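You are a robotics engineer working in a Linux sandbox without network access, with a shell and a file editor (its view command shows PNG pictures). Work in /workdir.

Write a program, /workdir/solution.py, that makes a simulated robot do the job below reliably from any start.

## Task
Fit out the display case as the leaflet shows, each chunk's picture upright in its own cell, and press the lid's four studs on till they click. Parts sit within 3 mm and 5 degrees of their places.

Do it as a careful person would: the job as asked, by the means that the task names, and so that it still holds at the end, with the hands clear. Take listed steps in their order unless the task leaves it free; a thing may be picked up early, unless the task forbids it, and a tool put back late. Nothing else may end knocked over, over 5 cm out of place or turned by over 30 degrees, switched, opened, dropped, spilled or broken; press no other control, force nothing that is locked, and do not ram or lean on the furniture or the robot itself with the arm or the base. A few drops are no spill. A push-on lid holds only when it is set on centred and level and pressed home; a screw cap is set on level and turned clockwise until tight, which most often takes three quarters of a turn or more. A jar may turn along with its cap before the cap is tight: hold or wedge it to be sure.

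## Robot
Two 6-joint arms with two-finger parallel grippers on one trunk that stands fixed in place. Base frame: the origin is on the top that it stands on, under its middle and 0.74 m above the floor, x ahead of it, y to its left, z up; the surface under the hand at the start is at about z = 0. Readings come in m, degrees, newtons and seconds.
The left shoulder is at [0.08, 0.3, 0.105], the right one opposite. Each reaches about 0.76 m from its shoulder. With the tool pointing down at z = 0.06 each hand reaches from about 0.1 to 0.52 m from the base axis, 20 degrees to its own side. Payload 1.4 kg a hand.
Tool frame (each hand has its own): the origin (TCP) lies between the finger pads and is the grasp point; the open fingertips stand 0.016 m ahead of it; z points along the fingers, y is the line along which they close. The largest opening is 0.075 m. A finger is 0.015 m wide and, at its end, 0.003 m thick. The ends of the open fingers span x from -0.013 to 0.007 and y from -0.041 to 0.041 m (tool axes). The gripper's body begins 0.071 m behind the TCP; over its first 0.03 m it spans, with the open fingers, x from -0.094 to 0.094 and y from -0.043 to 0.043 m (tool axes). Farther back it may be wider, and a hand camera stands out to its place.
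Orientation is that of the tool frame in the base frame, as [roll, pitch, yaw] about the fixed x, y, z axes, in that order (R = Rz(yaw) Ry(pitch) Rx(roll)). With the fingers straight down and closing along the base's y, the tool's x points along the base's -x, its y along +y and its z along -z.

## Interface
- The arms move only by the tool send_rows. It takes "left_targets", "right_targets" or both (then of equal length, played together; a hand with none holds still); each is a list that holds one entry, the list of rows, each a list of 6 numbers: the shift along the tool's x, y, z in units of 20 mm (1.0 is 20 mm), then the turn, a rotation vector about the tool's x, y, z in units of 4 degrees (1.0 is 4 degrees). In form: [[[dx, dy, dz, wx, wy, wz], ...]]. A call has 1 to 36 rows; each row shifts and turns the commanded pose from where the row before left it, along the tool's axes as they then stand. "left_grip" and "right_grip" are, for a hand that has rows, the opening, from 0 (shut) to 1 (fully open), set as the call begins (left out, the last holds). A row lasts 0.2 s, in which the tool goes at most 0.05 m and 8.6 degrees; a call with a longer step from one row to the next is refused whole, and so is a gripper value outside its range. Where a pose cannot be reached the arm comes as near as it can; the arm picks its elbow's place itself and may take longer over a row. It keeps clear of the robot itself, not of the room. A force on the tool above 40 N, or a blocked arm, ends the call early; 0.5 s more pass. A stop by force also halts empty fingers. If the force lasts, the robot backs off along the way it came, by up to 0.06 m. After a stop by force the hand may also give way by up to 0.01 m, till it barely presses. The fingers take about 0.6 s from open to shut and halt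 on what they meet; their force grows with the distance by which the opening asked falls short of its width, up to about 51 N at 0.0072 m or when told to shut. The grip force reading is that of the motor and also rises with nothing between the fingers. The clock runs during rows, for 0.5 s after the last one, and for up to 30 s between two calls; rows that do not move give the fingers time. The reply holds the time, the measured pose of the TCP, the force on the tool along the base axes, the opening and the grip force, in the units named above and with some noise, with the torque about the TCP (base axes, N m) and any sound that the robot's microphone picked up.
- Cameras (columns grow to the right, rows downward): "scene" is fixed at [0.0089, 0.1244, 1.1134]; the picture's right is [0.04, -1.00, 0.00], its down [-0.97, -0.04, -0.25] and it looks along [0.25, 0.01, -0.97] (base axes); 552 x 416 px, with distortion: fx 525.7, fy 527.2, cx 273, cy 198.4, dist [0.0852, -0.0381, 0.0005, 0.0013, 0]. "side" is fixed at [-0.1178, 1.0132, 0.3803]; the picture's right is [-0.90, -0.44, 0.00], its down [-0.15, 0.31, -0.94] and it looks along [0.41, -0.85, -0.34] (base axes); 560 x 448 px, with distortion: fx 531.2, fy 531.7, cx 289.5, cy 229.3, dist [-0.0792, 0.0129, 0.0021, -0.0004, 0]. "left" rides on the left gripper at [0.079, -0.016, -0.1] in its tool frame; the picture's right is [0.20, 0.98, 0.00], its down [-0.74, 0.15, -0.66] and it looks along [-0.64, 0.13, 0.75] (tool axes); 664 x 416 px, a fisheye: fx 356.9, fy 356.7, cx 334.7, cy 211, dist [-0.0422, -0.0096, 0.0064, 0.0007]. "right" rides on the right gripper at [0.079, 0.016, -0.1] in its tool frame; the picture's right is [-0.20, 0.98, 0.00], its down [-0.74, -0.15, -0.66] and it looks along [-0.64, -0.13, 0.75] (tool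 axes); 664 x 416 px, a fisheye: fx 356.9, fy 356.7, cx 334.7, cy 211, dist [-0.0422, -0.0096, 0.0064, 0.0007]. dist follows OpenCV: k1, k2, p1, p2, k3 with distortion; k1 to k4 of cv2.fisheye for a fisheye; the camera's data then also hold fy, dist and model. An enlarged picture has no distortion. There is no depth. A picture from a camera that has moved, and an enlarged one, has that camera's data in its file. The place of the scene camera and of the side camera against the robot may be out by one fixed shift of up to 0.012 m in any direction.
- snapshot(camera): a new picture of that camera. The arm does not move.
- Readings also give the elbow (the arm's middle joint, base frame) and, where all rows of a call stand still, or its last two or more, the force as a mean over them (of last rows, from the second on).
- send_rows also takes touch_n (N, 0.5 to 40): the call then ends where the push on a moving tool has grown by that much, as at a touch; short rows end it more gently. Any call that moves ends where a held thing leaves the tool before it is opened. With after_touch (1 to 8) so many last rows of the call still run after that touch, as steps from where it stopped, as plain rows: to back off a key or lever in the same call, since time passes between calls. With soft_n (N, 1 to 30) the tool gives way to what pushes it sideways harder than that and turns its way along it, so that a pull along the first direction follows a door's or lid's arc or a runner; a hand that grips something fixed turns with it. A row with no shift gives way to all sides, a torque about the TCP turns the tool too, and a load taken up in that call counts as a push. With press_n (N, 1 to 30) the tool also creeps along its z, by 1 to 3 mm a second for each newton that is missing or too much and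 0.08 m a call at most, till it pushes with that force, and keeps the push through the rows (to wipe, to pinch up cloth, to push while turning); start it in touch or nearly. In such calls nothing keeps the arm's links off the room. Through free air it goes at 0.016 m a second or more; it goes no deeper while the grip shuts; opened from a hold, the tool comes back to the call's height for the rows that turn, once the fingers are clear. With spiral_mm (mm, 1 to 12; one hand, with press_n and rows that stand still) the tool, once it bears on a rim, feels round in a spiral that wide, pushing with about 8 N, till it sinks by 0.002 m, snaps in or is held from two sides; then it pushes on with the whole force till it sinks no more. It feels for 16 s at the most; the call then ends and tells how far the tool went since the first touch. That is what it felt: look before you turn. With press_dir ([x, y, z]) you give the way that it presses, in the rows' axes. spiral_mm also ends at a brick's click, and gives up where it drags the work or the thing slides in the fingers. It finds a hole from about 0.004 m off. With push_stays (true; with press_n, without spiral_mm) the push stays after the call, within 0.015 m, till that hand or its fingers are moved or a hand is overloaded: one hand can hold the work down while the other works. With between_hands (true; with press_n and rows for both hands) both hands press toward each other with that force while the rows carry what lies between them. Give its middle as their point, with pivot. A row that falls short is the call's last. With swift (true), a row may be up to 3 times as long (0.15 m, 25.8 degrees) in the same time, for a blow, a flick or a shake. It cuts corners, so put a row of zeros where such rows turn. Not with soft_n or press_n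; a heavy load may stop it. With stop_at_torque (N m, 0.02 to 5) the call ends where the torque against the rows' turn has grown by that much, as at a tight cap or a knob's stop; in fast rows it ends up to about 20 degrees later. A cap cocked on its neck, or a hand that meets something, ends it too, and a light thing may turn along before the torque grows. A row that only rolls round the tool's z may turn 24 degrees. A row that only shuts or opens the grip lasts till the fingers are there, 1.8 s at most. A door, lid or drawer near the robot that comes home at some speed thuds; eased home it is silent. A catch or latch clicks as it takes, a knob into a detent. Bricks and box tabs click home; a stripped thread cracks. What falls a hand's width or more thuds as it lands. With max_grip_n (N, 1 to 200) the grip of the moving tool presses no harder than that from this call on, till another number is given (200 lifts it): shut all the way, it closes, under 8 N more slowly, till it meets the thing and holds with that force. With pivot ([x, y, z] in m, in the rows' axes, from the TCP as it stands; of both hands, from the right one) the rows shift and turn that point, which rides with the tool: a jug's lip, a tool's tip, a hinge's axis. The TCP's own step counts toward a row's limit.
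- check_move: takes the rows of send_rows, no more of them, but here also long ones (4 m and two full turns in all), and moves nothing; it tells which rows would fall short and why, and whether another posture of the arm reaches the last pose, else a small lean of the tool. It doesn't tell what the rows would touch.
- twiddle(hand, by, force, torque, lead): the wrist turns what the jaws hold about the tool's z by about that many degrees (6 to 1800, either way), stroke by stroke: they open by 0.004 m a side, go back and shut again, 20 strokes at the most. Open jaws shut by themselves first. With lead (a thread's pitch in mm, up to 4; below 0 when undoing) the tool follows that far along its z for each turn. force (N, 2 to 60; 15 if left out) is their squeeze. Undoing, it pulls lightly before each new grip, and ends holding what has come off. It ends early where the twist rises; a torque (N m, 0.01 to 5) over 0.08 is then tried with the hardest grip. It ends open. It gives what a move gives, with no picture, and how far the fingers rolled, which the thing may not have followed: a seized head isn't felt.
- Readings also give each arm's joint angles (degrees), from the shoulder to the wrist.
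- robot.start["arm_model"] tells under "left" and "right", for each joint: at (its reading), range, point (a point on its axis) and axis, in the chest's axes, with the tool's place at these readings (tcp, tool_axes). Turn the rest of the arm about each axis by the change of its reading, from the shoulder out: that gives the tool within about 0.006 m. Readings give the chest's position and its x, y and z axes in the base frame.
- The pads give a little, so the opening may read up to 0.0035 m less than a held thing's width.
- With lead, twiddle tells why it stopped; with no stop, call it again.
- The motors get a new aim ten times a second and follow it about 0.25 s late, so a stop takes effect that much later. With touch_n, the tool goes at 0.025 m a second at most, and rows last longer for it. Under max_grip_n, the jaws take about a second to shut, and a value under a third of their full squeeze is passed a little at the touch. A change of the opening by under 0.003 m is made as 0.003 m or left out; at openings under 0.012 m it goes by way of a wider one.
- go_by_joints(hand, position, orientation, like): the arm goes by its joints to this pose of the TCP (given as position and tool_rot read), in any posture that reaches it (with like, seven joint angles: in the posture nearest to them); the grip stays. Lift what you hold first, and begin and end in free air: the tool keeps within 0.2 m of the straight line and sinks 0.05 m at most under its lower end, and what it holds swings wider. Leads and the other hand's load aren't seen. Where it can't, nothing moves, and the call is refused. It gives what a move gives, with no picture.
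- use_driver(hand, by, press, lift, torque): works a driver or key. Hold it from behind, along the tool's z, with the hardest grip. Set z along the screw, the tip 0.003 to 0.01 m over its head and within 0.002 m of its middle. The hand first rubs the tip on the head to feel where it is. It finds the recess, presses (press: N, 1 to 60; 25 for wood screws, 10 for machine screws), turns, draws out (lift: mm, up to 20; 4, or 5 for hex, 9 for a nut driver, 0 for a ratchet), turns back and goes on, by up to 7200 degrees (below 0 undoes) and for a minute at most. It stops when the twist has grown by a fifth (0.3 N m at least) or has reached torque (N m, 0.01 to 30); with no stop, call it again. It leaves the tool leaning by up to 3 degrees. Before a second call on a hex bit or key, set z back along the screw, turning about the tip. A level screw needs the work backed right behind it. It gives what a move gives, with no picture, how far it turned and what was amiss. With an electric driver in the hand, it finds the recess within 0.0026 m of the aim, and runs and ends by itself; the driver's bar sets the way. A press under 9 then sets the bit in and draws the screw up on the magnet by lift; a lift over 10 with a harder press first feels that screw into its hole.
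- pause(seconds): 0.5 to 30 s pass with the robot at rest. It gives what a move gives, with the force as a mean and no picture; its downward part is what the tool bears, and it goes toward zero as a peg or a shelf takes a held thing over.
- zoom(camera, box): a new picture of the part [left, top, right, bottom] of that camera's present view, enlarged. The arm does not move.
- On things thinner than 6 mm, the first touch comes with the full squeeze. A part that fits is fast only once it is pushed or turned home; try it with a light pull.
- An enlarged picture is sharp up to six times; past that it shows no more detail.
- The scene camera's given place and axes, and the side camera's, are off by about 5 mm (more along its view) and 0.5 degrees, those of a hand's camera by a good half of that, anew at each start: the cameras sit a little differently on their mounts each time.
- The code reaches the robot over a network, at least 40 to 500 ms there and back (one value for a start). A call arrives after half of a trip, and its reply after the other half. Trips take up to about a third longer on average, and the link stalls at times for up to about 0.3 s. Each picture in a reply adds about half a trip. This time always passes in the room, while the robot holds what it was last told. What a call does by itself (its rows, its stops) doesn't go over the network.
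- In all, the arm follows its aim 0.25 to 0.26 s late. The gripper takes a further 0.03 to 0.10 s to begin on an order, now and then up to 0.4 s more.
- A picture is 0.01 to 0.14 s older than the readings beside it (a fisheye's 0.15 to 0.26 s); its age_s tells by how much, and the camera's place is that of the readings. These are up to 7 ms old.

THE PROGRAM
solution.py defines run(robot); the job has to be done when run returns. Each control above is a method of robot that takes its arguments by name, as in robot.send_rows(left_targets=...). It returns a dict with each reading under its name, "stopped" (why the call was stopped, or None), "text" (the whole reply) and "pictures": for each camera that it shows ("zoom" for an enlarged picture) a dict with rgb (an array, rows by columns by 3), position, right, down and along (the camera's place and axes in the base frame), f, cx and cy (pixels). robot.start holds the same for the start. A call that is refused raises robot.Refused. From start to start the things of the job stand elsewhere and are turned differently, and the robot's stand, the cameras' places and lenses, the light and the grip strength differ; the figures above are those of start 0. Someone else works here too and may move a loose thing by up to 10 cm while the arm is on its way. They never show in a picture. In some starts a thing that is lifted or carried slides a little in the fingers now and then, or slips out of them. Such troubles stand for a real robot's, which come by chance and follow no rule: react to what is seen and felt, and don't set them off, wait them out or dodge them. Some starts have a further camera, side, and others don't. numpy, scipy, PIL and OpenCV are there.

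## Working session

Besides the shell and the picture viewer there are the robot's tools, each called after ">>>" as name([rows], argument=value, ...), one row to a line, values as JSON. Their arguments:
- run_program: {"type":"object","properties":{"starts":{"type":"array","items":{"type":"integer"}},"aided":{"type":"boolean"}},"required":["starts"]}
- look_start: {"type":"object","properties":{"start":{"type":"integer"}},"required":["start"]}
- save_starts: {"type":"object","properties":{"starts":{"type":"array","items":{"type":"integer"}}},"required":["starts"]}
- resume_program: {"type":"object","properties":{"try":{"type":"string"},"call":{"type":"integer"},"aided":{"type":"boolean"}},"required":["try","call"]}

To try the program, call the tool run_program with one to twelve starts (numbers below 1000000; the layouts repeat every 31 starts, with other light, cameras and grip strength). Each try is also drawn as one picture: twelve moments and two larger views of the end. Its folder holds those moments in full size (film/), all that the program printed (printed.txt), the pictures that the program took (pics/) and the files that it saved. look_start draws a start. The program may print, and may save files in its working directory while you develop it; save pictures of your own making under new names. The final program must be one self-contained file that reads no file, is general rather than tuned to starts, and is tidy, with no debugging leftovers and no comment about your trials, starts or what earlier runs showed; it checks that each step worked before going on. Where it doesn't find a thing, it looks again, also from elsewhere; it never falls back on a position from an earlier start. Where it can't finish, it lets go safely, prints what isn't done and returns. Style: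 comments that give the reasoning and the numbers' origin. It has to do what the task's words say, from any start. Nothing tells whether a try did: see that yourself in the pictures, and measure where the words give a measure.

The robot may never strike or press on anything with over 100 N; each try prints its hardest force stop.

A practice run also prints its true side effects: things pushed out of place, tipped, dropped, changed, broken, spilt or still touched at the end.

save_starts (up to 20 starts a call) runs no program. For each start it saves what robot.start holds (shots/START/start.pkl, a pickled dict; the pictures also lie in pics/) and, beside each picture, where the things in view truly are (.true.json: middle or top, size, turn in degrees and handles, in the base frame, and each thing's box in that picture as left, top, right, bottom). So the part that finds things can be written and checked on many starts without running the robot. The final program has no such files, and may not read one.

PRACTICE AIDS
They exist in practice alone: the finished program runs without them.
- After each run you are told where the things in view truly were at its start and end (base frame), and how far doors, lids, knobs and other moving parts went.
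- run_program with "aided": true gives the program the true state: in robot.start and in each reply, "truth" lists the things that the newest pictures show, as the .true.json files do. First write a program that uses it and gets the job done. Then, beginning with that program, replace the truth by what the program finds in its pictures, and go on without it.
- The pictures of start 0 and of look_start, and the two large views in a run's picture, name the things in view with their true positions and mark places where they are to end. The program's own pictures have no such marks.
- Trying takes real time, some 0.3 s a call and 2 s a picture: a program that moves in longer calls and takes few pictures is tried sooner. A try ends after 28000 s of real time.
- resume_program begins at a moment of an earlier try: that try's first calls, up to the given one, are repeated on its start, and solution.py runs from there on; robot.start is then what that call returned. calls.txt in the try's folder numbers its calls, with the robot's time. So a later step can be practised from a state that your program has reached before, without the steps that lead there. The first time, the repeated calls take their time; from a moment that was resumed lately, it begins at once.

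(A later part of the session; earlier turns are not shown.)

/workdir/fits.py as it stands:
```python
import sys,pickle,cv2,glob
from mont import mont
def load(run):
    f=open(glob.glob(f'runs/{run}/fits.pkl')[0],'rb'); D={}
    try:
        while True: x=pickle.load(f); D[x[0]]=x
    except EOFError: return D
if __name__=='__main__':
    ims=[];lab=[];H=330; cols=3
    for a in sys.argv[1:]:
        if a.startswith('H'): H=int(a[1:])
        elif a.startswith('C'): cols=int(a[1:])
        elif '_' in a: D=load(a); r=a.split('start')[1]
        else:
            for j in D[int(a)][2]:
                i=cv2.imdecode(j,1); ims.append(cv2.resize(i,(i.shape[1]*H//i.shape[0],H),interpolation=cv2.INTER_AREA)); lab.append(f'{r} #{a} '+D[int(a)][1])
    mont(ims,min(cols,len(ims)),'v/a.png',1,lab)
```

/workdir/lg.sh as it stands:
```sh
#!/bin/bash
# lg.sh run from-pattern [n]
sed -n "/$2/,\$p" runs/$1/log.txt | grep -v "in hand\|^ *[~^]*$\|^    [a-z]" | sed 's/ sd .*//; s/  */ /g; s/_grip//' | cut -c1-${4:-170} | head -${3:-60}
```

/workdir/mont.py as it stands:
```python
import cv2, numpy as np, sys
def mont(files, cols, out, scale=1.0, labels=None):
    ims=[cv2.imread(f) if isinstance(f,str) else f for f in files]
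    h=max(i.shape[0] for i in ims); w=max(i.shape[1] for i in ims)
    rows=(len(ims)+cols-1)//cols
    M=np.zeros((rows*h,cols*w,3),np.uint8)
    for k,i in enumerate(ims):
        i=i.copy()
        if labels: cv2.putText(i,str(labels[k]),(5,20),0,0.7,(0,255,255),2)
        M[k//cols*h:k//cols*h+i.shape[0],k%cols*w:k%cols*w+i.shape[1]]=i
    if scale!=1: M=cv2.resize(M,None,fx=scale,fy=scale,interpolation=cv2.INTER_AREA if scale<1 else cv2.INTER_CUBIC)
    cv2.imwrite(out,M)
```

```bash
cd /workdir && cat src/80_parts.py src/60_belief.py src/55_hand.py src/50_kin.py; cat exp/trace.py exp/e4.py
```

```text
# ---------------------------------------------------------------- the parts and the ways to hold them

CARRY_HEIGHT = 0.105        # of the tool: a held part then passes 2 cm or more over the case and its lid
HALF_TURN = standing(0, 0, np.pi)


def grip_set(yaws, tilts, tip_height, contact=(-0.5, 10.5), along=0.0):
    """Tool poses in a part's frame, and a cost for each. The hand only ever tilts about the line along
    which it closes, so the pads stay upright. The pads' point contact (x, z in mm) lies over the part's
    middle, or that far from it toward the camera; the fingers' lowest corner is at tip_height."""
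    grips, costs = [], []
    for (yaw, cost), tilt in itertools.product(yaws, tilts):
        R = about(1, np.pi - tilt * DEG)
        lowest = min((R @ [x, 0, 15.5])[2] for x in (FINGER_EDGE, -5.5))
        place = np.array([-along - (R @ [contact[0], 0, contact[1]])[0], 0, tip_height - lowest]) * MM
        grips.append(standing(0, 0, yaw * DEG) @ pose(place, R))
        costs.append(cost + (tilt / 22) ** 2)
    return np.array(grips), np.array(costs)


def over(T, rise):
    """Where the tool waits before it goes to T: straight up by rise, then back along its own axis."""
    back = np.maximum(CARRY_HEIGHT - T[..., 2, 3] - rise, 0.015)
    result = T.copy()
    result[..., :3, 3] += rise * UP - back[..., None] * T[..., :3, 2]
    return result


def strain(side, T):
    """How near to its limits an arm is at these poses; infinite where it cannot get there."""
    q = joints_for(side, T)
    spare = np.minimum(np.minimum(q - LOWEST, HIGHEST - q).min(-1) - 3 * DEG, (q[..., 2] - 24 * DEG) / 2.5)
    return np.where(spare > 0, np.maximum(1 - spare / (9 * DEG), 0) ** 2, np.inf)


class Part(Thing):
    """A thing to be fitted. seats are its allowed poses in the case; width is what the fingers close on,
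    opening what they come with; depth is how far it goes straight down into its seat."""

    symmetric, gives, tolerance = True, (0.5, 0.7, 0.7, 1.0), 5 * MM

    def __init__(self, belief, name, shape, seat):
        super().__init__(belief, name, shape)
        self.seat, self.fitted = seat, False

    @property
    def seats(self):
        return [self.seat, self.seat @ HALF_TURN][:1 + self.symmetric]

    def settle_in(self, planned):
        """Closing fingers draw a part to their middle and may turn it a little."""
        self.local = shifted(self.local, [0, -self.local[1, 3], 0])
        self.loosen(self.gives[0] * MM, np.array(self.gives[1:]) * DEG)


class Divider(Part):
    width, opening, depth, enough = (3 * MM, 8 * MM), 0.02, 0.036, 0.45

    def settle_in(self, planned):
        super().settle_in(planned)
        self.assume(planned, [0.1, 0.3 * MM, 0.1], [0.5 * DEG, 1.0, 0.3 * DEG])     # its faces lie on the pads


class LongDivider(Divider):
    # Held between the middle notch and the next.
    grips, costs = grip_set([(0, 0), (180, 0)], range(-10, 31, 5), 12, along=-18)


class ShortDivider(Divider):
    # Held off its middle, so that the fingers end up beside the long divider.
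    grips, costs = grip_set([(0, 0), (180, 0)], range(-10, 31, 5), 14, along=27)


class ChunkPart(Part):
    level, reach, pitch, enough, symmetric = 0.01, 0.027, 3 * MM, 0.45, False
    width, opening, depth, gives = (0.025, 0.039), 0.052, 0.036, (1.5, 1.5, 1.5, 7.0)
    tolerance = 2.5 * MM
    # Its flattest sides are those above and below the picture.
    grips, costs = grip_set([(0, 0), (180, 0), (90, 0.5), (270, 0.5)], range(-20, 36, 5), 4, contact=(-2.5, 8))

    def guesses(self, picture, area):
        return [standing(*picture.on_level(uv, CHUNK_HEIGHT)[:2], yaw)
                for _, colour, uv, yaw in chunks_in(picture, *area.ravel()) if colour == self.shape.colour]


class LidPart(Part):
    stencil, level, reach, pitch, enough = staticmethod(brass_stencil), 0.0135, 0.024, 2 * MM, 0.4
    width, opening, depth = (0.017, 0.024), 0.04, 0.03
    grips, costs = grip_set([(yaw, 0) for yaw in range(0, 360, 30)], range(-10, 41, 5), 7)

    def guesses(self, picture, area):
        for knob in super().guesses(picture, area):
            yaw, haze = lid_yaw(picture, knob[:3, 3])
            if haze > 0.2:
                yield knob @ standing(0, 0, yaw)


class Stud(Part):
    stencil, level, reach, pitch, enough = staticmethod(brass_stencil), 0.008, 0.024, 2 * MM, 0.45
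    width, opening, depth = (0.012, 0.018), 0.032, 0.02
    grips, costs = grip_set([(yaw, 0) for yaw in range(0, 360, 15)], range(-25, 46, 5), 3)

    @property
    def seats(self):
        return [self.seat @ standing(0, 0, yaw * DEG) for yaw in range(0, 360, 15)]


# ---------------------------------------------------------------- what is believed about the room

class Belief:
    """One Kalman filter over all that is uncertain: the cameras' seats, the errors of the arms'
    readings and the things' poses. A picture of one thing so improves the aim at all others.
    It also serves as the room's own frame."""

    def __init__(self):
        self.cov, self.members = np.zeros((0, 0)), []

    def admit(self, member, cov):
        member.span = slice(len(self.cov), len(self.cov) + len(cov))
        self.cov = np.pad(self.cov, (0, len(cov)))
        self.members.append(member)
        self.loosen(member, cov)

    def loosen(self, member, cov, keep=1.0):
        """Keep that share of what was known of a member, and add this much uncertainty."""
        keep = np.ones(len(cov)) * keep
        self.cov[member.span] *= keep[:, None]
        self.cov[:, member.span] *= keep
        self.cov[member.span, member.span] += cov

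    def locate(self):
        return np.eye(4), np.zeros((6, len(self.cov)))

    def between(self, a, b):
        """Pose of b in the frame of a, and how it changes with the filter's state."""
        (A, Ja), (B, Jb) = a.locate(), b.locate()
        G = inverse(A) @ B
        return G, Jb - adjoint(inverse(G)) @ Ja

    def learn(self, J, fit, floor):
        """Take in a fit; floor is the error that the models and lenses leave however good it looks."""
        damping = np.linalg.inv(np.eye(6) + fit.information @ (J @ self.cov @ J.T + floor))
        gain = self.cov @ J.T @ damping
        change = gain @ fit.pull
        self.cov = self.cov - gain @ fit.information @ J @ self.cov
        self.cov = (self.cov + self.cov.T) / 2
        for member in self.members:
            member.correct(change[member.span])


class Frame:
    """A roughly known pose that rides on a parent: the room, a hand or another thing."""

    def __init__(self, belief, parent, local, cov):
        self.belief, self.parent, self.local = belief, parent, local
        belief.admit(self, cov)

    @property
    def T(self):
        return self.locate()[0]

    def locate(self):
        T, J = self.parent.locate()
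        J = adjoint(inverse(self.local)) @ J
        J[:, self.span] += np.eye(6)
        return T @ self.local, J

    def correct(self, change):
        self.local = self.local @ nudge(change)

    def loosen(self, shift, angle):
        self.belief.loosen(self, spread(shift, angle))

    def assume(self, local, shift, angle):
        """Take it as known, to within so much, that it lies at this pose on its parent."""
        information = np.linalg.inv(spread(shift, angle))
        told = Fit(local, None, information, information @ as_six(inverse(self.local) @ local))
        self.belief.learn(self.belief.between(self.parent, self)[1], told, 0)

    def reset(self, parent, local, cov):
        self.parent, self.local = parent, local
        self.belief.loosen(self, cov, keep=0.0)

    def ride_on(self, parent):
        self.local, J = self.belief.between(parent, self)
        self.parent = parent
        change = np.eye(len(self.belief.cov))
        change[self.span] = J
        self.belief.cov = change @ self.belief.cov @ change.T


# ---------------------------------------------------------------- the hand
# Tool frame, millimetres. A finger's edge toward the camera is straight; the other one slants.
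# Each level: z, x of the slanting edge, thickness.

FINGER_LEVELS = [(15.5, -5.5, 3), (-12, -31, 8), (-34, -51, 17), (-47, -92, 23), (-55, -92, 26)]
FINGER_EDGE, WIDEST = 7, 0.075
MOUNTS = {"left": nudge([0.079, -0.016, -0.1, -0.5997, -0.488, 1.3039]),        # the cameras, as designed
          "right": nudge([0.079, 0.016, -0.1, -0.515, -0.6326, 1.69])}


def finger_corners(gap, side, extra=0.0):
    """A finger's four corners at each level, grown by extra millimetres."""
    inner = gap / 2 / MM
    return np.array([box((x - 1.4 * extra, FINGER_EDGE + extra),
                         (side * (inner - extra / 2), side * (inner + thickness + extra)), (z + extra,))
                     for z, x, thickness in FINGER_LEVELS])


@functools.lru_cache(None)
def hand_shape(gap):
    pieces = [box((-95, 10), (-50, 50), (-86, -51)), box((-75, -14), (-30, 30), (-190, -86)),
              box((66, 104), (-34, 34), (-128, -93)), box((-14, 70), (-22, 22), (-140, -105))]
    for side in -1, 1:
        levels = finger_corners(gap, side, 1.2)
        pieces += [np.vstack(pair) for pair in zip(levels, levels[1:])]
    return Shape([(points, HIDING) for points in pieces])


def hand_balls(side, gap):
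    """The hand as balls (x, y, z, radius): bare points on the fingers' ends, with room to spare elsewhere."""
    balls = [(0.085, MOUNTS[side][1, 3], -0.11, 0.019), (0.05, 0, -0.12, 0.016), (0.015, 0, -0.125, 0.016)]
    balls += [(x, y, -0.069, 0.024) for x in (-0.08, -0.043, -0.006) for y in (-0.033, 0, 0.033)]
    balls += [(-0.0445, 0, z, 0.036) for z in (-0.11, -0.14, -0.17)]
    for finger in -1, 1:
        levels = finger_corners(gap, finger)
        for k, radius, count in (0, 0.0, 7), (1, 2 * MM, 3), (2, 5 * MM, 3):
            points = np.linspace(levels[k], levels[k + 1], count)[k > 0:].reshape(-1, 3)
            balls += [(*point, radius) for point in points]
    return np.array(balls)


def limb_balls(side, q):
    """Upper arm, forearm and wrist motors as balls: centres (... x n x 3) and radii."""
    joints = skeleton(side, q)
    motor = joints[..., 3, :] + (about(2, q[..., 0]) @ about(1, q[..., 1:4].sum(-1)))[..., 0] * -0.065
    shares = np.array([[0.6, 0.4, 0], [0.4, 0.6, 0], [0.2, 0.8, 0], [0, 1, 0], [0, 0.7, 0.3], [0, 0.35, 0.65], [0, 0, 1]])
    centres = [shares @ joints[..., :3, :], motor[..., None, :], (motor + joints[..., 2, :] - joints[..., 3, :])[..., None, :]]
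    return np.concatenate(centres, -2), np.array([0.036, 0.036, 0.04, 0.07, 0.06, 0.05, 0.045, 0.045, 0.025])


class FingerOutline:
    """The open fingers as their own camera sees them; fitting it tells how the camera sits on the hand."""

    def __init__(self, gap):
        g = gap / 2 / MM
        strokes = [((7, g + 20.34, -42), (7, g + 10.32, -18)), ((7, g + 6.81, -7), (7, g + 3.44, 12)),
                   ((7, g + 2.2, 15.48), (7, g + 0.5, 15.48)), ((-10.32, g, 10), (-38.51, g + 1.5, -22))]
        one = np.vstack([line(np.array(a) * MM, np.array(b) * MM, pitch * MM)
                         for (a, b), pitch in zip(strokes, (1.9, 1.4, 0.4, 1.9))])
        self.edges = np.vstack([one, one * [1, -1, 1, 1, -1, 1]])
        self.steps = np.outer(np.repeat([1, -1], len(one)), [-0.05, -0.2, 0.6])

    def outline(self, picture, T, others):
        _, uv, normal = edge_pixels(picture, T, self.edges)
        keep = picture.inside(uv)
        return self.edges[keep, :3], normal[keep], self.steps[keep]


# ---------------------------------------------------------------- the arm's kinematics
# Lengths and ranges are those of robot.start["arm_model"]. My six joints: swing about the
# upright, three pitches (shoulder, elbow, wrist), the wrist's sideways lean, and the roll.

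BASES = {"left": np.array([0.06, 0.3, 0.105]), "right": np.array([0.06, -0.3, 0.105])}
SHOULDER, UPPER_ARM, FOREARM, FOREARM_BEND, WRIST_LINK = 0.02, 0.264, 0.2522, 13.76 * DEG, 0.074
WRIST_TO_TCP = np.array([0.0445, 0.0, 0.166])
LOWEST = np.array([-148, -88, 2, -88, -88, -118]) * DEG
HIGHEST = np.array([148, 118, 175, 88, 88, 118]) * DEG


def about(axis, angles):
    """Rotation matrices about x, y or z (0, 1, 2) for an array of angles."""
    R = np.zeros(np.shape(angles) + (3, 3))
    i, j = (axis + 1) % 3, (axis + 2) % 3
    R[..., axis, axis] = 1
    R[..., i, i] = R[..., j, j] = np.cos(angles)
    R[..., j, i] = np.sin(angles)
    R[..., i, j] = -R[..., j, i]
    return R


def skeleton(side, q):
    """Shoulder, elbow, forearm's end and wrist centre (... x 4 x 3) at joint angles q (... x 6)."""
    pitch = np.cumsum(q[..., 1:4], -1) - [0, FOREARM_BEND, 0]
    links = np.stack([np.sin(pitch), 0 * pitch, np.cos(pitch)], -1) * [[UPPER_ARM], [FOREARM], [WRIST_LINK]]
    points = np.cumsum(np.concatenate([0 * links[..., :1, :] + [SHOULDER, 0, 0], links], -2), -2)
    return BASES[side] + points @ about(2, -q[..., 0])


def tool_pose(side, q):
    T = np.zeros(q.shape[:-1] + (4, 4))
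    T[..., :3, :3] = about(2, q[..., 0]) @ about(1, q[..., 1:4].sum(-1)) @ about(0, q[..., 4]) @ about(2, q[..., 5])
    T[..., :3, 3] = skeleton(side, q)[..., 3, :] + T[..., :3, :3] @ WRIST_TO_TCP
    T[..., 3, 3] = 1
    return T


def joints_for(side, T):
    """Joint angles, elbow up, for tool poses (... x 4 x 4); NaN beyond the arm's length."""
    wrist = T[..., :3, 3] - T[..., :3, :3] @ WRIST_TO_TCP - BASES[side]
    swing = np.arctan2(wrist[..., 1], wrist[..., 0])
    R = about(2, -swing) @ T[..., :3, :3]
    pitch = np.arctan2(R[..., 0, 2], R[..., 2, 2]) % (2 * np.pi)
    lean = -np.arcsin(np.clip(R[..., 1, 2], -1, 1))
    roll = np.arctan2(R[..., 1, 0], R[..., 1, 1])
    out = np.hypot(wrist[..., 0], wrist[..., 1]) - SHOULDER - WRIST_LINK * np.sin(pitch)
    up = wrist[..., 2] - WRIST_LINK * np.cos(pitch)
    cosine = (out ** 2 + up ** 2 - UPPER_ARM ** 2 - FOREARM ** 2) / (2 * UPPER_ARM * FOREARM)
    bend = np.arccos(np.where(np.abs(cosine) < 1, cosine, np.nan))
    shoulder = np.arctan2(out, up) - np.arctan2(FOREARM * np.sin(bend), UPPER_ARM + FOREARM * np.cos(bend))
    elbow = bend + FOREARM_BEND
    return np.stack([swing, shoulder, elbow, pitch - shoulder - elbow, lean, roll], -1)


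import pickle, time, os
np.set_printoptions(precision=2, suppress=True, linewidth=250)
U_=np.r_[[MM]*3,[DEG]*3]
_st={'n':0,'t0':time.time(),'calls':0,'pics':[]}
def log(*a):
    with open('log.txt','a') as f: print('%4d %3d'%(time.time()-_st['t0'],_st['calls']),*a,file=f)
def trace(kind,*a):
    if kind=='send':
        side,n,opt,r=a; _st['calls']+=1; _st['truth']=r.get('truth',_st.get('truth'))
        extra=[l for l in r['text'].split('\n') if not l.startswith(('left_','right_','clock','chest','left joints','right joints'))]
        log('  send',side[0],n,{k:(round(v,2) if isinstance(v,float) else v) for k,v in opt.items() if k!='press_dir'},np.array(r[side+'_position'])/MM,'F',r.get(side+'_mean force',r[side+'_contact_force']),'gap',r[side+'_finger_gap'],r['stopped'] or '',*extra)
    elif kind=='overview':
        job,m=a; d=dict(m.__dict__); d['rgb']=np.clip(m.rgb,0,255).astype('uint8')
        pickle.dump({'start':job.robot.start,'q':[x.q for x in job.arms],'mos':d,'mat':job.mat},open('over.pkl','wb'))
    elif kind=='setback':
        import traceback; log('SETBACK',a[0],'@',' '.join(f.name for f in traceback.extract_tb(__import__('sys').exc_info()[2])[1:]))
    elif kind=='left':
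        job,part,seat=a; t=''
        c=tr('disp'); key=part.name[:5] if part not in job.studs+[job.lid] else 'press' if part in job.studs else 'clear'
        key='red' if key.startswith('red') else key
        if c and tr(key):
            C=standing(*c[0][0][:2],c[0][1]*DEG)@seat; b=min(tr(key),key=lambda x:length(x[0]-C[:3,3]))
            t='TRUE %s yaw %.0f tilt %s'%((carry(inverse(C),b[0])/MM).round(1),(b[1]-yaw_of(C)/DEG+90)%180-90,b[2])
        log('LEFT',part.name,(as_six(inverse(seat)@inverse(job.case.T)@part.T)/U_).round(1),'max %.1f'%(np.abs(job.off_seat(part,seat)).max()/MM),t)
    elif kind=='picture':
        _st['calls']+=1; a[0].n=len(_st['pics']); _st['pics'].append(0)
    elif kind=='fit':
        thing,pics,guess,cov,fit,others=a; _st['n']+=1
        log('  fit#%d'%_st['n'],thing.name,pics[0].camera,len(pics),'share %.2f n %d'%(fit.share,fit.count),'d',as_six(inverse(guess)@fit.T)/U_,'sd',np.sqrt(np.diag(fit.cov))/U_)
        ims=[]
        for pic in pics:
            im=np.ascontiguousarray((255*(np.clip(pic.rgb[...,::-1],0,255)/255)**0.75).astype('uint8'))
            for T,col in ((guess,(0,0,255)),(fit.T,(0,255,255))):
                if isinstance(thing.shape,Chunk): X=np.vstack([circle(.0135,.019,30),line((-.007,-.0106,.019),(.007,-.0106,.019),2*MM)[:,:3]])
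                else: X=thing.shape.outline(pic,T,others)[0] if T is fit.T else thing.shape.corners
                for uv in pic.project(carry(T,X)): cv2.circle(im,tuple(np.int32(np.clip(uv,-1e4,1e4)*16)),9,col,-1,cv2.LINE_AA,4)
            if pic.width>700:
                c=np.clip(pic.project(fit.T[:3,3]).astype(int)-[300,220],0,[pic.width-600,pic.height-440]); im=im[c[1]:c[1]+440,c[0]:c[0]+600]
            ims.append(cv2.imencode('.jpg',im,[1,88])[1])
        with open('fits.pkl','ab') as f: pickle.dump((_st['n'],thing.name,ims,[getattr(p,'n',0) if p.width<700 else -1 for p in pics],guess,fit.T,cov,[({k:getattr(getattr(s,'knob',s),k) for k in ('faces','materials','middle','radius')} if s is not LID else None,T) for s,T in others if length(carry(T,s.middle)-fit.T[:3,3])<s.radius+thing.shape.radius+.15],fit.share),f)
    else: log(kind,*a)
def tr(name): return [(t['centre'],t['yaw'],t['tilt']) for t in _st['truth'] or [] if t['name'].startswith(name)]
import traceback
def run(robot):
    try: go(robot)
    except Exception: log(traceback.format_exc())
def rel(job,part,seat): return as_six(inverse(seat)@inverse(job.case.T)@part.T)/U_
def click_on(job,arm,seat):
    part=arm.load
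    job.line_up(arm,seat,.013,.6*MM)
    job.close_up(arm.side,carry(arm.T,box((-20,20),(-20,20),(0,40))))
    arm.move(job.tool_at(part,seat,.0095),free=False)
    k=job.studs.index(part)
    if k%2==0: job.press(arm,[arm.command]*10,30,spiral_mm=3)
    else:
        for f in (3,8,15,22,30): job.press(arm,[arm.command]*8,f); log('f',f,rel(job,part,seat))
    log('keys',[k for k in arm.reply if k[:4] not in('left','righ')],rel(job,part,seat))
    job.close_up(arm.side,carry(arm.T,box((-20,20),(-20,20),(0,40))))
    job.see_both(arm); log('after',rel(job,part,seat))
Job.click_on=click_on
def go(robot):
    job=Job(robot); job.parts=[job.lid]+job.studs; job.work()
```

```bash
cd /workdir && ./lg.sh 017_start7 "plan" 90; echo ------; ./lg.sh 017_start1 "plan" 50
```

```text
 81 27 plan lid at [ 0.58 -0.16 -0. ] cost 2.73 direct 2.73 right tilt 25 None
 84 28 send l 15 {} [307.7 343.7 176.9] F [0.29, -0.35, 0.49] gap 0.0749 
 86 29 send r 13 {'right': 0.53} [ 557.1 -178.1 108.5] F [-2.86, -0.74, -1.15] gap 0.04 
 87 30 fit#44 lid right 1 share 0.98 n 270 d [ 6.77 -4.96 1.03 -2.91 0.02 2.08]
 88 31 send r 8 {} [ 574. -160.9 52.3] F [-0.76, -0.05, 0.47] gap 0.04 
 89 32 fit#45 lid right 1 share 0.98 n 243 d [-0.23 -0.25 -0.01 -0.16 -0.17 0.18]
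 91 33 send r 7 {} [ 577.7 -160.2 28.2] F [-2.18, -0.84, 0.18] gap 0.04 
 91 33 at grasp [ 0.72 0.25 0.07 0.15 0.1 -0.21]
 92 34 send r 5 {'right': 0.0} [ 577.8 -160.2 26.7] F [2.26, -0.29, 2.47] gap 0.0213 
 95 35 send r 10 {} [ 553.6 -175.8 95.6] F [3.17, 0.78, -1.93] gap 0.0213 
 96 35 SETBACK no clear way for the right arm @ install bring travel route
 97 35 SETBACK no clear way for the right arm @ install bring travel route
 102 36 send r 8 {} [ 445.9 -279.1 102.7] F [2.04, -0.04, -2.37] gap 0.0213 
 103 37 fit#46 lid right 1 share 0.52 n 101 d [-0.14 0.08 0.83 0.15 0.08 -0.33]
 107 38 send r 11 {} [ 476.2 -277.6 26.6] F [-0.19, -0.26, -1.69] gap 0.0213 
 108 39 send r 5 {'right': 0.53} [ 478. -277.3 26.2] F [1.45, -0.03, -0.19] gap 0.0403 
 110 40 send r 9 {} [ 451. -278.4 104.1] F [0.79, -0.38, 0.04] gap 0.0403 
 111 40 plan lid at [ 0.47 -0.28 0. ] cost 2.57 direct 2.57 right tilt 25 None
 112 41 send r 4 {'right': 0.53} [ 454.5 -278.1 103.9] F [-1.97, -0.22, -0.92] gap 0.0403 
 113 42 fit#47 lid right 1 share 0.99 n 270 d [-2.84 0.5 0.69 -0.26 0.03 0.02]
 114 43 send r 7 {} [ 473.3 -278.7 51.1] F [-0.17, 0.13, 0.95] gap 0.0403 
 115 44 fit#48 lid right 1 share 0.95 n 236 d [-0.5 -1.33 0.49 -0.16 -0.01 -0.23]
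 116 45 send r 7 {} [ 476.9 -278.8 27.7] F [0.33, -0.05, 0.9] gap 0.0403 
 116 45 at grasp [-0.51 -0.61 -0.2 -0.15 -0.18 -0.01]
 119 46 send r 5 {'right': 0.0} [ 476.4 -278.9 26.9] F [-0.63, -0.33, 1.09] gap 0.0213 
 121 47 send r 10 {} [ 448.2 -279.4 97.1] F [-0.21, -0.33, -3.77] gap 0.0213 
 127 48 send r 19 {} [342.9 166.4 109.3] F [-0.51, -0.43, -2.45] gap 0.0213 
 128 49 fit#49 case right 1 share 0.46 n 137 d [-5.01 -1.4 5.52 0.24 1.21 -0.32]
 128 49 fit#50 case right 1 share 0.47 n 138 d [-6.32 -1.28 5.88 0.3 0.72 -1.4 ]
 129 49 fit#51 case right 1 share 0.13 n 22 d [14.75 15.45 -0.22 -0.01 0.02 -2.62]
 129 49 fit#52 case right 1 share 0.07 n 11 d [-16.52 -28.27 0.6 0.06 -0.03 1.63]
 129 49 fit#53 case right 1 share 0.62 n 63 d [ 5.71 17.69 -1.21 0.08 0.13 0.29]
 129 49 fit#54 case right 1 share 0.09 n 56 d [ 3.76 -2.7 -0.23 0.01 0.02 -3.63]
 129 49 fit#55 case right 1 share 0.32 n 72 d [-3.81 22.73 0.89 -0.13 -0.02 0.87]
 130 49 fit#56 case right 1 share 0.33 n 116 d [-0.57 -2.65 1.26 -0. -0.14 1.35]
 130 49 SETBACK the case was not where it had been @ install bring see_both sight
 130 49 SETBACK the lid cannot be fitted as it is held @ install bring
 134 50 send r 4 {} [317.2 153.9 98.9] F [1.55, 2.66, -1.84] gap 0.0213 
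 135 51 fit#57 lid right 1 share 0.91 n 127 d [-0.12 -0.04 0.69 0.33 0.16 -0.13]
 138 52 send r 10 {} [324.8 171.1 73.6] F [-1.5, -3.2, 5.9] gap 0.0213 stopped in row 9 (right hand): the force on the tool passed its limit at 44 N (the readings are fro
 138 52 SETBACK the right arm was held up @ set_aside put_down move follow
 139 53 send r 6 {} [319. 161. 105.7] F [0.32, 0.17, -3.45] gap 0.0213 stops so far: 1, the hardest at 44 N
 139 53 SETBACK the lid cannot be fitted as it is held @ install bring
 142 54 send r 4 {} [316.2 154.1 104.1] F [1.92, 4.11, -1.63] gap 0.0213 stops so far: 1, the hardest at 44 N
 142 55 fit#58 lid right 1 share 0.90 n 127 d [-0.58 0.45 0.17 1.15 1.48 -0.1 ]
 146 56 send r 10 {} [324.4 170.6 73.7] F [-0.9, -2.8, 5.0] gap 0.0213 stopped in row 9 (right hand): the force on the tool passed its limit at 46 N (the readings are fro
 146 56 SETBACK the right arm was held up @ set_aside put_down move follow
 148 57 send r 6 {} [318.2 160.2 106.9] F [0.53, 1.4, -2.69] gap 0.0213 stops so far: 2, the hardest at 46 N
 148 57 SETBACK the lid cannot be fitted as it is held @ install bring
 150 58 send r 4 {} [315.1 152.6 103.2] F [1.75, 3.06, -1.75] gap 0.0213 stops so far: 2, the hardest at 46 N
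 151 59 fit#59 lid right 1 share 0.90 n 129 d [-0.53 0.35 0.24 1. 1.65 -0.1 ]
 155 60 send r 10 {} [325.2 170.4 73.8] F [-0.7, -1.8, 5.2] gap 0.0213 stopped in row 9 (right hand): the force on the tool passed its limit at 44 N (the readings are fro
 155 60 SETBACK the right arm was held up @ set_aside put_down move follow
 157 61 send r 6 {} [318.6 160.2 105.7] F [0.07, 0.05, -3.23] gap 0.0213 stops so far: 3, the hardest at 46 N
 157 61 SETBACK the lid cannot be fitted as it is held @ install bring
 157 61 Traceback (most recent call last):
 File "solution.py", line 1988, in run
 File "solution.py", line 2005, in go
 File "solution.py", line 1941, in work
 File "solution.py", line 1935, in persist
<run_path>.Setback: the lid cannot be fitted as it is held
------
 65 24 plan lid at [ 0.55 -0.13 -0. ] cost 1.90 direct 1.90 right tilt 20 None
 68 25 send r 14 {'right': 0.53} [ 528.4 -125.1 114.3] F [-2.28, -0.9, -0.84] gap 0.0401 
 68 26 fit#26 lid right 1 share 0.98 n 247 d [ 2.07 19.85 -8.78 -0.57 0.43 0.34]
 70 27 send r 8 {} [ 552.3 -101.6 49.7] F [-0.96, -0.84, 0.2] gap 0.0401 
 71 28 fit#27 lid right 1 share 0.95 n 209 d [-0.13 2.4 1.49 -0.24 -0.06 0.33]
 72 29 send r 7 {} [552.1 -99.2 26.5] F [2.53, 0.85, 4.88] gap 0.0401 
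 74 30 send r 4 {} [553.7 -99. 26.8] F [2.15, 0.64, 2.39] gap 0.0401 
 74 30 at grasp [-0.47 0.6 0.7 0.2 0.06 -0.06]
 76 31 send r 5 {'right': 0.0} [553.8 -98. 27.2] F [1.44, 0.37, 2.7] gap 0.0211 
 78 32 send r 10 {} [530.9 -99.4 100.4] F [-1.23, -0.71, -3.4] gap 0.0211 
 78 32 SETBACK the lid cannot be fitted as it is held @ install bring
 78 32 SETBACK the lid cannot be fitted as it is held @ install bring
 79 32 SETBACK there is no spot to put the lid on @ set_aside
 79 32 SETBACK the lid cannot be fitted as it is held @ install bring
 80 32 SETBACK there is no spot to put the lid on @ set_aside
 80 32 SETBACK the lid cannot be fitted as it is held @ install bring
 80 32 SETBACK there is no spot to put the lid on @ set_aside
 80 32 SETBACK the lid cannot be fitted as it is held @ install bring
 81 32 SETBACK there is no spot to put the lid on @ set_aside
 81 32 SETBACK the lid cannot be fitted as it is held @ install bring
 81 32 Traceback (most recent call last):
 File "solution.py", line 1988, in run
 File "solution.py", line 2005, in go
 File "solution.py", line 1941, in work
 File "solution.py", line 1935, in persist
<run_path>.Setback: the lid cannot be fitted as it is held
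```

```bash
cd /workdir && export OMP_NUM_THREADS=1 && python fits.py 017_start7 46 49 53 57 H416 C2; cat src/10_geom.py src/20_picture.py src/30_shapes.py
```

```text
import contextlib
import copy
import functools
import itertools

import cv2
import numpy as np
from scipy.optimize import least_squares, linear_sum_assignment
from scipy.spatial import ConvexHull

MM = 0.001
DEG = np.pi / 180
UP = np.array([0.0, 0.0, 1.0])


# ---------------------------------------------------------------- poses
# A pose is a 4 x 4 matrix; a small change of one is six numbers, shift then turn.

def turn(vector):
    return cv2.Rodrigues(np.asarray(vector, float))[0]


def turn_vector(R):
    return cv2.Rodrigues(np.ascontiguousarray(R))[0].ravel()


def pose(place=(0, 0, 0), R=None):
    T = np.eye(4)
    T[:3, 3] = place
    if R is not None:
        T[:3, :3] = R
    return T


def standing(x, y, yaw=0.0, z=0.0):
    """Pose of an upright thing."""
    return pose((x, y, z), turn(UP * yaw))


def yaw_of(T):
    return np.arctan2(T[1, 0], T[0, 0])


def lean_of(T):
    return np.arccos(np.clip(T[2, 2], -1, 1))


def wrap(angle):
    return (angle + np.pi) % (2 * np.pi) - np.pi


def inverse(T):
    return pose(-T[:3, :3].T @ T[:3, 3], T[:3, :3].T)


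def carry(T, points):
    return np.asarray(points, float) @ T[:3, :3].T + T[:3, 3]


def shifted(T, by):
    return pose(T[:3, 3] + by, T[:3, :3])


def nudge(six):
    return pose(six[:3], turn(six[3:]))


def as_six(T):
    return np.r_[T[:3, 3], turn_vector(T[:3, :3])]


def apart(A, B):
    """Shift and turn, in the outer frame, that take pose A to pose B."""
    return np.r_[B[:3, 3] - A[:3, 3], turn_vector(B[:3, :3] @ A[:3, :3].T)]


def advanced(T, six):
    return pose(T[:3, 3] + six[:3], turn(six[3:]) @ T[:3, :3])


def adjoint(T):
    """Takes a small change in T's own frame to the same change in the outer frame."""
    R = T[:3, :3]
    return np.block([[R, np.cross(T[:3, 3], R.T).T], [np.zeros((3, 3)), R]])


def spread(shift, angle):
    """Covariance of a pose from its standard deviations (one or three of each kind)."""
    return np.diag(np.r_[np.ones(3) * shift, np.ones(3) * angle] ** 2)


def unit(v):
    return v / (np.linalg.norm(v, axis=-1, keepdims=True) + 1e-12)


def length(v):
    return float(np.linalg.norm(v))


# ---------------------------------------------------------------- pictures

def tint(rgb):
    """Log red/green, log blue/green and log brightness: the light shifts these, but
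    leaves the step between two neighbouring materials nearly the same."""
    v = np.log(np.maximum(rgb, 0) + 6.0)
    return np.stack([v[..., 0] - v[..., 1], v[..., 2] - v[..., 1], np.log(rgb.mean(-1) + 6.0)], -1)


class Picture:
    """A picture with its lens. Points are in the camera's frame; T is the camera's pose."""

    def __init__(self, data, camera=None):
        self.camera, self.shows_arms = camera, True
        self.rgb = cv2.GaussianBlur(data["rgb"].astype(np.float32), (0, 0), 0.7)
        self.height, self.width = self.rgb.shape[:2]
        self.focal = np.array([data["f"], data.get("fy", data["f"])])
        self.centre = np.array([data["cx"], data["cy"]]) - 0.5      # given from the first pixel's corner
        self.model, self.dist = data.get("model"), data.get("dist")
        u, _, v = np.linalg.svd(np.c_[data["right"], data["down"], data["along"]])
        self.T = pose(data["position"], u @ v)

    def _bend(self, t):
        k, t2 = self.dist, t * t
        return 1 + t2 * (k[0] + t2 * (k[1] + t2 * (k[2] + t2 * k[3])))

    def _distort(self, ab):
        k, a, b = self.dist, ab[..., 0], ab[..., 1]
        r2 = np.minimum(a * a + b * b, 2.2)         # the polynomial folds back far outside the picture
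        s = 1 + r2 * (k[0] + r2 * (k[1] + r2 * k[4]))
        return np.stack([a * s + 2 * k[2] * a * b + k[3] * (r2 + 2 * a * a),
                         b * s + k[2] * (r2 + 2 * b * b) + 2 * k[3] * a * b], -1)

    def project(self, X):
        X = np.asarray(X, float)
        if self.model == "fisheye":
            r = np.hypot(X[..., 0], X[..., 1]) + 1e-12
            t = np.arctan2(r, X[..., 2])
            ab = X[..., :2] * (t * self._bend(t) / r)[..., None]
        else:
            ab = X[..., :2] / np.maximum(X[..., 2:], 1e-3)
            if self.model == "radial":
                ab = self._distort(ab)
        return ab * self.focal + self.centre

    def rays(self, uv):
        seen = (np.asarray(uv, float) - self.centre) / self.focal
        if self.model == "fisheye":
            t = r = np.linalg.norm(seen, axis=-1, keepdims=True) + 1e-12
            for _ in range(5):
                t = r / self._bend(t)
            return np.concatenate([seen / r * np.sin(t), np.cos(t)], -1)
        ab = seen
        if self.model == "radial":
            for _ in range(6):
                ab = ab + seen - self._distort(ab)
        return unit(np.concatenate([ab, np.ones_like(ab[..., :1])], -1))

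    def pixel(self, points):
        """Where points of the room appear."""
        return self.project(carry(inverse(self.T), points))

    def on_level(self, uv, z):
        """The points of the room at height z that appear at these pixels."""
        d = self.rays(uv) @ self.T[:3, :3].T
        return self.T[:3, 3] + d * (z - self.T[2, 3]) / np.minimum(d[..., 2:], -1e-3)

    def inside(self, uv, margin=4):
        ok = ((uv >= margin) & (uv <= np.array([self.width, self.height]) - 1 - margin)).all(-1)
        if self.model == "fisheye":                 # its corners are black
            ok &= np.linalg.norm(uv - self.centre, axis=-1) < 0.535 * self.width - margin
        return ok

    def sample(self, uv, image=None):
        grid = np.clip(uv, -1e4, 1e4).astype(np.float32).reshape(len(uv), -1, 2)
        image = self.rgb if image is None else image
        values = cv2.remap(image, grid, None, cv2.INTER_LINEAR, borderMode=cv2.BORDER_REPLICATE)
        return values.reshape(uv.shape[:-1] + image.shape[2:])


# ---------------------------------------------------------------- shapes and their fit to pictures

# Typical tint() of each material, sampled from enlarged pictures. Edges next to HIDING are not used.
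MAT, WALNUT, FELT, PINE, BEECH, BRASS, PAPER, HIDING = range(8)
TINTS = np.array([[-0.24, -0.27, 4.35], [0.42, -0.28, 4.05], [0.14, -0.20, 5.00], [0.30, -0.46, 4.70],
                  [0.42, -0.45, 4.35], [0.10, -0.80, 4.20], [0.12, -0.08, 5.15], [0.05, 0.05, 3.90]])


def block(x, y, z):
    return np.array(list(itertools.product(x, y, z)), float)


def line(a, b, pitch=3 * MM):
    """Points along an edge, each with the edge's direction (n x 6)."""
    a, b = np.asarray(a, float), np.asarray(b, float)
    n = max(2, round(length(b - a) / pitch))
    return np.c_[a + np.outer((np.arange(n) + 0.5) / n, b - a), np.tile(unit(b - a), (n, 1))]


def loop(corners, pitch=3 * MM):
    return np.vstack([line(a, b, pitch) for a, b in zip(corners, np.roll(corners, -1, 0))])


def rectangle(half_x, half_y, z):
    return np.array([[half_x, half_y, z], [-half_x, half_y, z], [-half_x, -half_y, z], [half_x, -half_y, z]])


class Shape:
    """Convex pieces, each given as (corner points, material), and points along the edges.
    berth is how much further than from other things the arms stay away from it."""

    def __init__(self, pieces, edges=(), berth=0.0):
        self.berth = berth
        faces = [np.unique(ConvexHull(points).equations.round(7), axis=0) for points, _ in pieces]
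        most = max(map(len, faces))
        self.faces = np.array([np.vstack([f] + [f[:1]] * (most - len(f))) for f in faces])
        self.materials = np.array([material for _, material in pieces])
        self.corners = np.vstack([points for points, _ in pieces])
        self.low, self.high = self.corners.min(0), self.corners.max(0)
        self.middle, self.radius = (self.low + self.high) / 2, length(self.high - self.low) / 2
        self.edges = np.vstack(edges) if len(edges) else np.zeros((0, 6))

    def cast(self, T, rays):
        """Distance, material and face normal that rays from the camera meet; T is the shape's pose there."""
        normals = self.faces[..., :3]
        outside = (normals @ inverse(T)[:3, 3] + self.faces[..., 3])[..., None].astype(np.float32)
        slope = normals.astype(np.float32) @ (rays @ T[:3, :3]).T.astype(np.float32)
        at = -outside / np.where(slope == 0, 1e-12, slope)
        entering = np.where(slope < 0, at, -np.inf)
        enter, leave = entering.max(1), np.where(slope >= 0, at, np.inf).min(1)
        enter = np.where((enter < leave) & (enter > 0), enter, np.inf)
        piece, ray = enter.argmin(0), np.arange(len(rays))
        face = entering[piece, :, ray].argmax(1)
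        return enter[piece, ray], self.materials[piece], normals[piece, face] @ T[:3, :3].T

    def clearance(self, T, points):
        """A lower bound of each point's distance from the shape at pose T."""
        local = carry(inverse(T), points)
        distance = np.maximum(self.low - local, local - self.high).max(-1)
        near = distance < 0.07
        distance[near] = (self.faces[..., :3] @ local[near].T + self.faces[..., 3:]).max(1).min(0)
        return distance

    def edges_seen_from(self, eye):
        return self.edges

    def outline(self, picture, T, others):
        """Edge points that show in the picture: places, pixel normals, and the step in tint across each."""
        edges = self.edges_seen_from(inverse(T)[:3, 3])
        X, uv, normal = edge_pixels(picture, T, edges)
        keep = picture.inside(uv)
        edges, X, uv, normal = edges[keep], X[keep], uv[keep], normal[keep]
        scene = [(self, T)] + list(others)
        distance = np.linalg.norm(X, axis=1)
        near, one, face_one = cast(scene, picture.rays(uv - 1.5 * normal))
        far, two, face_two = cast(scene, picture.rays(uv + 1.5 * normal))
        crease = (face_one * face_two).sum(1) < 0.5
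        keep = (cast(scene, unit(X))[0] > distance - 1.5 * MM) & (one != HIDING) & (two != HIDING)
        clear = contrast(others, X)
        keep &= (one != two) | (crease & (one != MAT) & (clear[:, 0] == 1))
        return edges[keep, :3], normal[keep], ((TINTS[two] - TINTS[one]) * clear)[keep]

    def fit(self, pictures, guess, cov, others):
        return fit_edges(pictures, self, guess, cov, others)


def cast(scene, rays):
    """What rays meet first among (shape, pose) pairs; the mat where they meet nothing."""
    distance, material, normal = np.full(len(rays), np.inf), np.full(len(rays), MAT), np.zeros((len(rays), 3))
    for shape, T in scene:
        middle = carry(T, shape.middle)
        passing = np.flatnonzero(middle @ middle - np.maximum(rays @ middle, 0) ** 2 < shape.radius ** 2)
        if len(passing):
            d, m, n = shape.cast(T, rays[passing])
            nearer = d < distance[passing]
            met = passing[nearer]
            distance[met], material[met], normal[met] = d[nearer], m[nearer], n[nearer]
    return distance, material, normal


def contrast(scene, X):
    """The share of their contrast (n x 1) that these points keep: a third, if the lid's sheet is before them."""
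    share = np.ones((len(X), 1))
    for shape, T in scene:
        if shape is LID:
            share[Shape.cast(LID, T, unit(X))[0] < np.linalg.norm(X, axis=1) - MM] = 0.33
    return share


def edge_pixels(picture, T, edges):
    X = carry(T, edges[:, :3])
    uv = picture.project(X)
    along = unit(picture.project(carry(T, edges[:, :3] + 1e-4 * edges[:, 3:6])) - uv)
    return X, uv, np.c_[-along[:, 1], along[:, 0]]


def find_steps(picture, uv, normal, step, reach, strip=2):
    """Along each normal, the places (pixels) where the colour changes, and how well each change
    matches the expected step in tint. Where no step is expected (a crease), any counts a little."""
    s = np.arange(-reach - 3.0, reach + 4.0)
    along = np.c_[-normal[:, 1], normal[:, 0]]
    track = uv[:, None] + s[:, None] * normal[:, None]
    profile = np.mean([picture.sample(track + k * along[:, None]) for k in range(-strip, strip + 1)], 0)
    slope = np.linalg.norm(profile[:, 2:] - profile[:, :-2], axis=2)
    before, here, after = slope[:, 1:-3], slope[:, 2:-2], slope[:, 3:-1]
    offset = s[3:-3] + np.clip(0.5 * (after - before) / np.maximum(2 * here - before - after, 1e-3), -0.5, 0.5)
    change = tint((profile[:, 5:-1] + profile[:, 6:]) / 2) - tint((profile[:, 1:-5] + profile[:, :-6]) / 2)
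    trust = 1 / np.array([0.08, 0.14, 0.45]) ** 2       # shade changes brightness most, red/green least
    size = (step ** 2 * trust).sum(1, keepdims=True)
    match = np.clip((change * (step * trust)[:, None]).sum(2) / np.maximum(size, 1e-9) / 0.7, 0, 1) ** 2
    match = np.where(size > 0, match, 0.4 * np.clip(np.abs(change[..., 2]) / 0.2, 0, 1) ** 2)
    strongest = cv2.dilate(here, np.ones((1, 7), np.uint8))
    peak = (here > before) & (here >= after) & (here > 0.5 * strongest) & picture.inside(track[:, 3:-3], 2)
    weight = match * peak
    best = np.argsort(-weight, axis=1)[:, :6]
    return np.take_along_axis(offset, best, 1), np.take_along_axis(weight, best, 1)


class Fit:
    """A shape's pose in a camera's frame, its covariance (own frame), what the pictures alone
    tell (information, and pull away from the guess), and the share of edge points that were found."""

    def __init__(self, T, cov, information=None, pull=None, share=0.0, count=0):
        self.T, self.cov, self.information, self.pull = T, cov, information, pull
        self.share, self.count = share, count


def fit_edges(pictures, shape, guess, cov, others=lambda T: (), rounds=4):
    """Move a shape from a guessed pose (with covariance) until its edges lie on the pictures' edges.
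    All pictures are from one place. others(T) lists the (shape, pose) pairs around it."""
    prior, T, open_cov = np.linalg.inv(cov), guess, cov
    trials = np.random.default_rng(0).standard_normal((3000, 6))
    for stage in range(rounds):
        J, offset, weight, floor = [], [], [], []
        for picture in pictures:
            X, normal, step = shape.outline(picture, T, others(T))
            if not len(X):
                continue
            uv = picture.project(carry(T, X))
            gradient = np.stack([((picture.project(carry(T, X + 1e-5 * e)) - uv) * normal).sum(1) / 1e-5
                                 for e in np.eye(3)], 1)
            j = np.c_[gradient, np.cross(X, gradient)]
            reach = int(np.clip(3 * np.sqrt(((j @ open_cov) * j).sum(1).max()), 5 if stage > 1 else 9, 70))
            o, w = find_steps(picture, uv, normal, step, reach)
            J.append(j), offset.append(o), weight.append(w)
            floor.append(np.maximum(0.6, 0.12 * MM * np.linalg.norm(gradient, axis=1)))
        if sum(map(len, J)) < 8:
            return Fit(guess, cov)
        J, offset, weight, floor = map(np.concatenate, (J, offset, weight, floor))
        base = as_six(inverse(guess) @ T)
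        width = np.sqrt(((J @ open_cov) * J).sum(1))
        x = np.zeros(6)
        if stage == 0 and np.median(width) > 1.5:
            x = search_edges(J, offset, weight, trials @ np.linalg.cholesky(cov).T, width, prior)
        for blur in (6, 4, 3, 2, 1.5, 1.2, 1, 1)[min(2 * stage, 4):]:
            sigma = (floor * blur)[:, None]
            miss = offset - (J @ x)[:, None]
            p = weight * np.exp(-0.5 * (miss / sigma) ** 2)
            sure = p.sum(1) / (p.sum(1) + 0.12)
            target = (p * offset).sum(1) / (p.sum(1) + 1e-12)
            Jw = J * (sure / sigma[:, 0] ** 2)[:, None] * min(0.5, 30 / len(J))     # neighbours share their errors
            information = Jw.T @ J
            x = np.linalg.solve(information + prior, Jw.T @ target - prior @ base)
        T = T @ nudge(x)
        open_cov = np.linalg.inv(information + prior)
    found = np.minimum((weight * (np.abs(miss) < 2 * sigma)).sum(1) / 0.25, 1)
    return Fit(T, open_cov, information, (information + prior) @ as_six(inverse(guess) @ T),
               found.mean(), found.sum())


def search_edges(J, offset, weight, trials, width, prior):
    """Coarse to fine, the change of pose among many trials that brings most edge points near a step."""
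    some = slice(None, None, max(1, len(J) // 200))
    J, offset, weight, width = J[some], offset[some], weight[some], width[some]
    grid, rows = np.arange(-80, 81), np.arange(len(J))
    best = np.zeros((1, 6))
    for scale in (1.3, 0.45, 0.18, 0.07):
        sigma = np.maximum(1.2, 0.25 * scale * width)[:, None, None]
        table = (weight[..., None] * np.exp(-0.5 * ((offset[..., None] - grid) / sigma) ** 2)).max(1)
        x = np.vstack([best, best[np.arange(len(trials)) % len(best)] + scale * trials])
        score = table[rows, np.clip(np.rint(x @ J.T).astype(int), -80, 80) + 80].mean(1)
        best = x[np.argsort(0.002 * ((x @ prior) * x).sum(1) - score)[:20]]
    return best[0]
```

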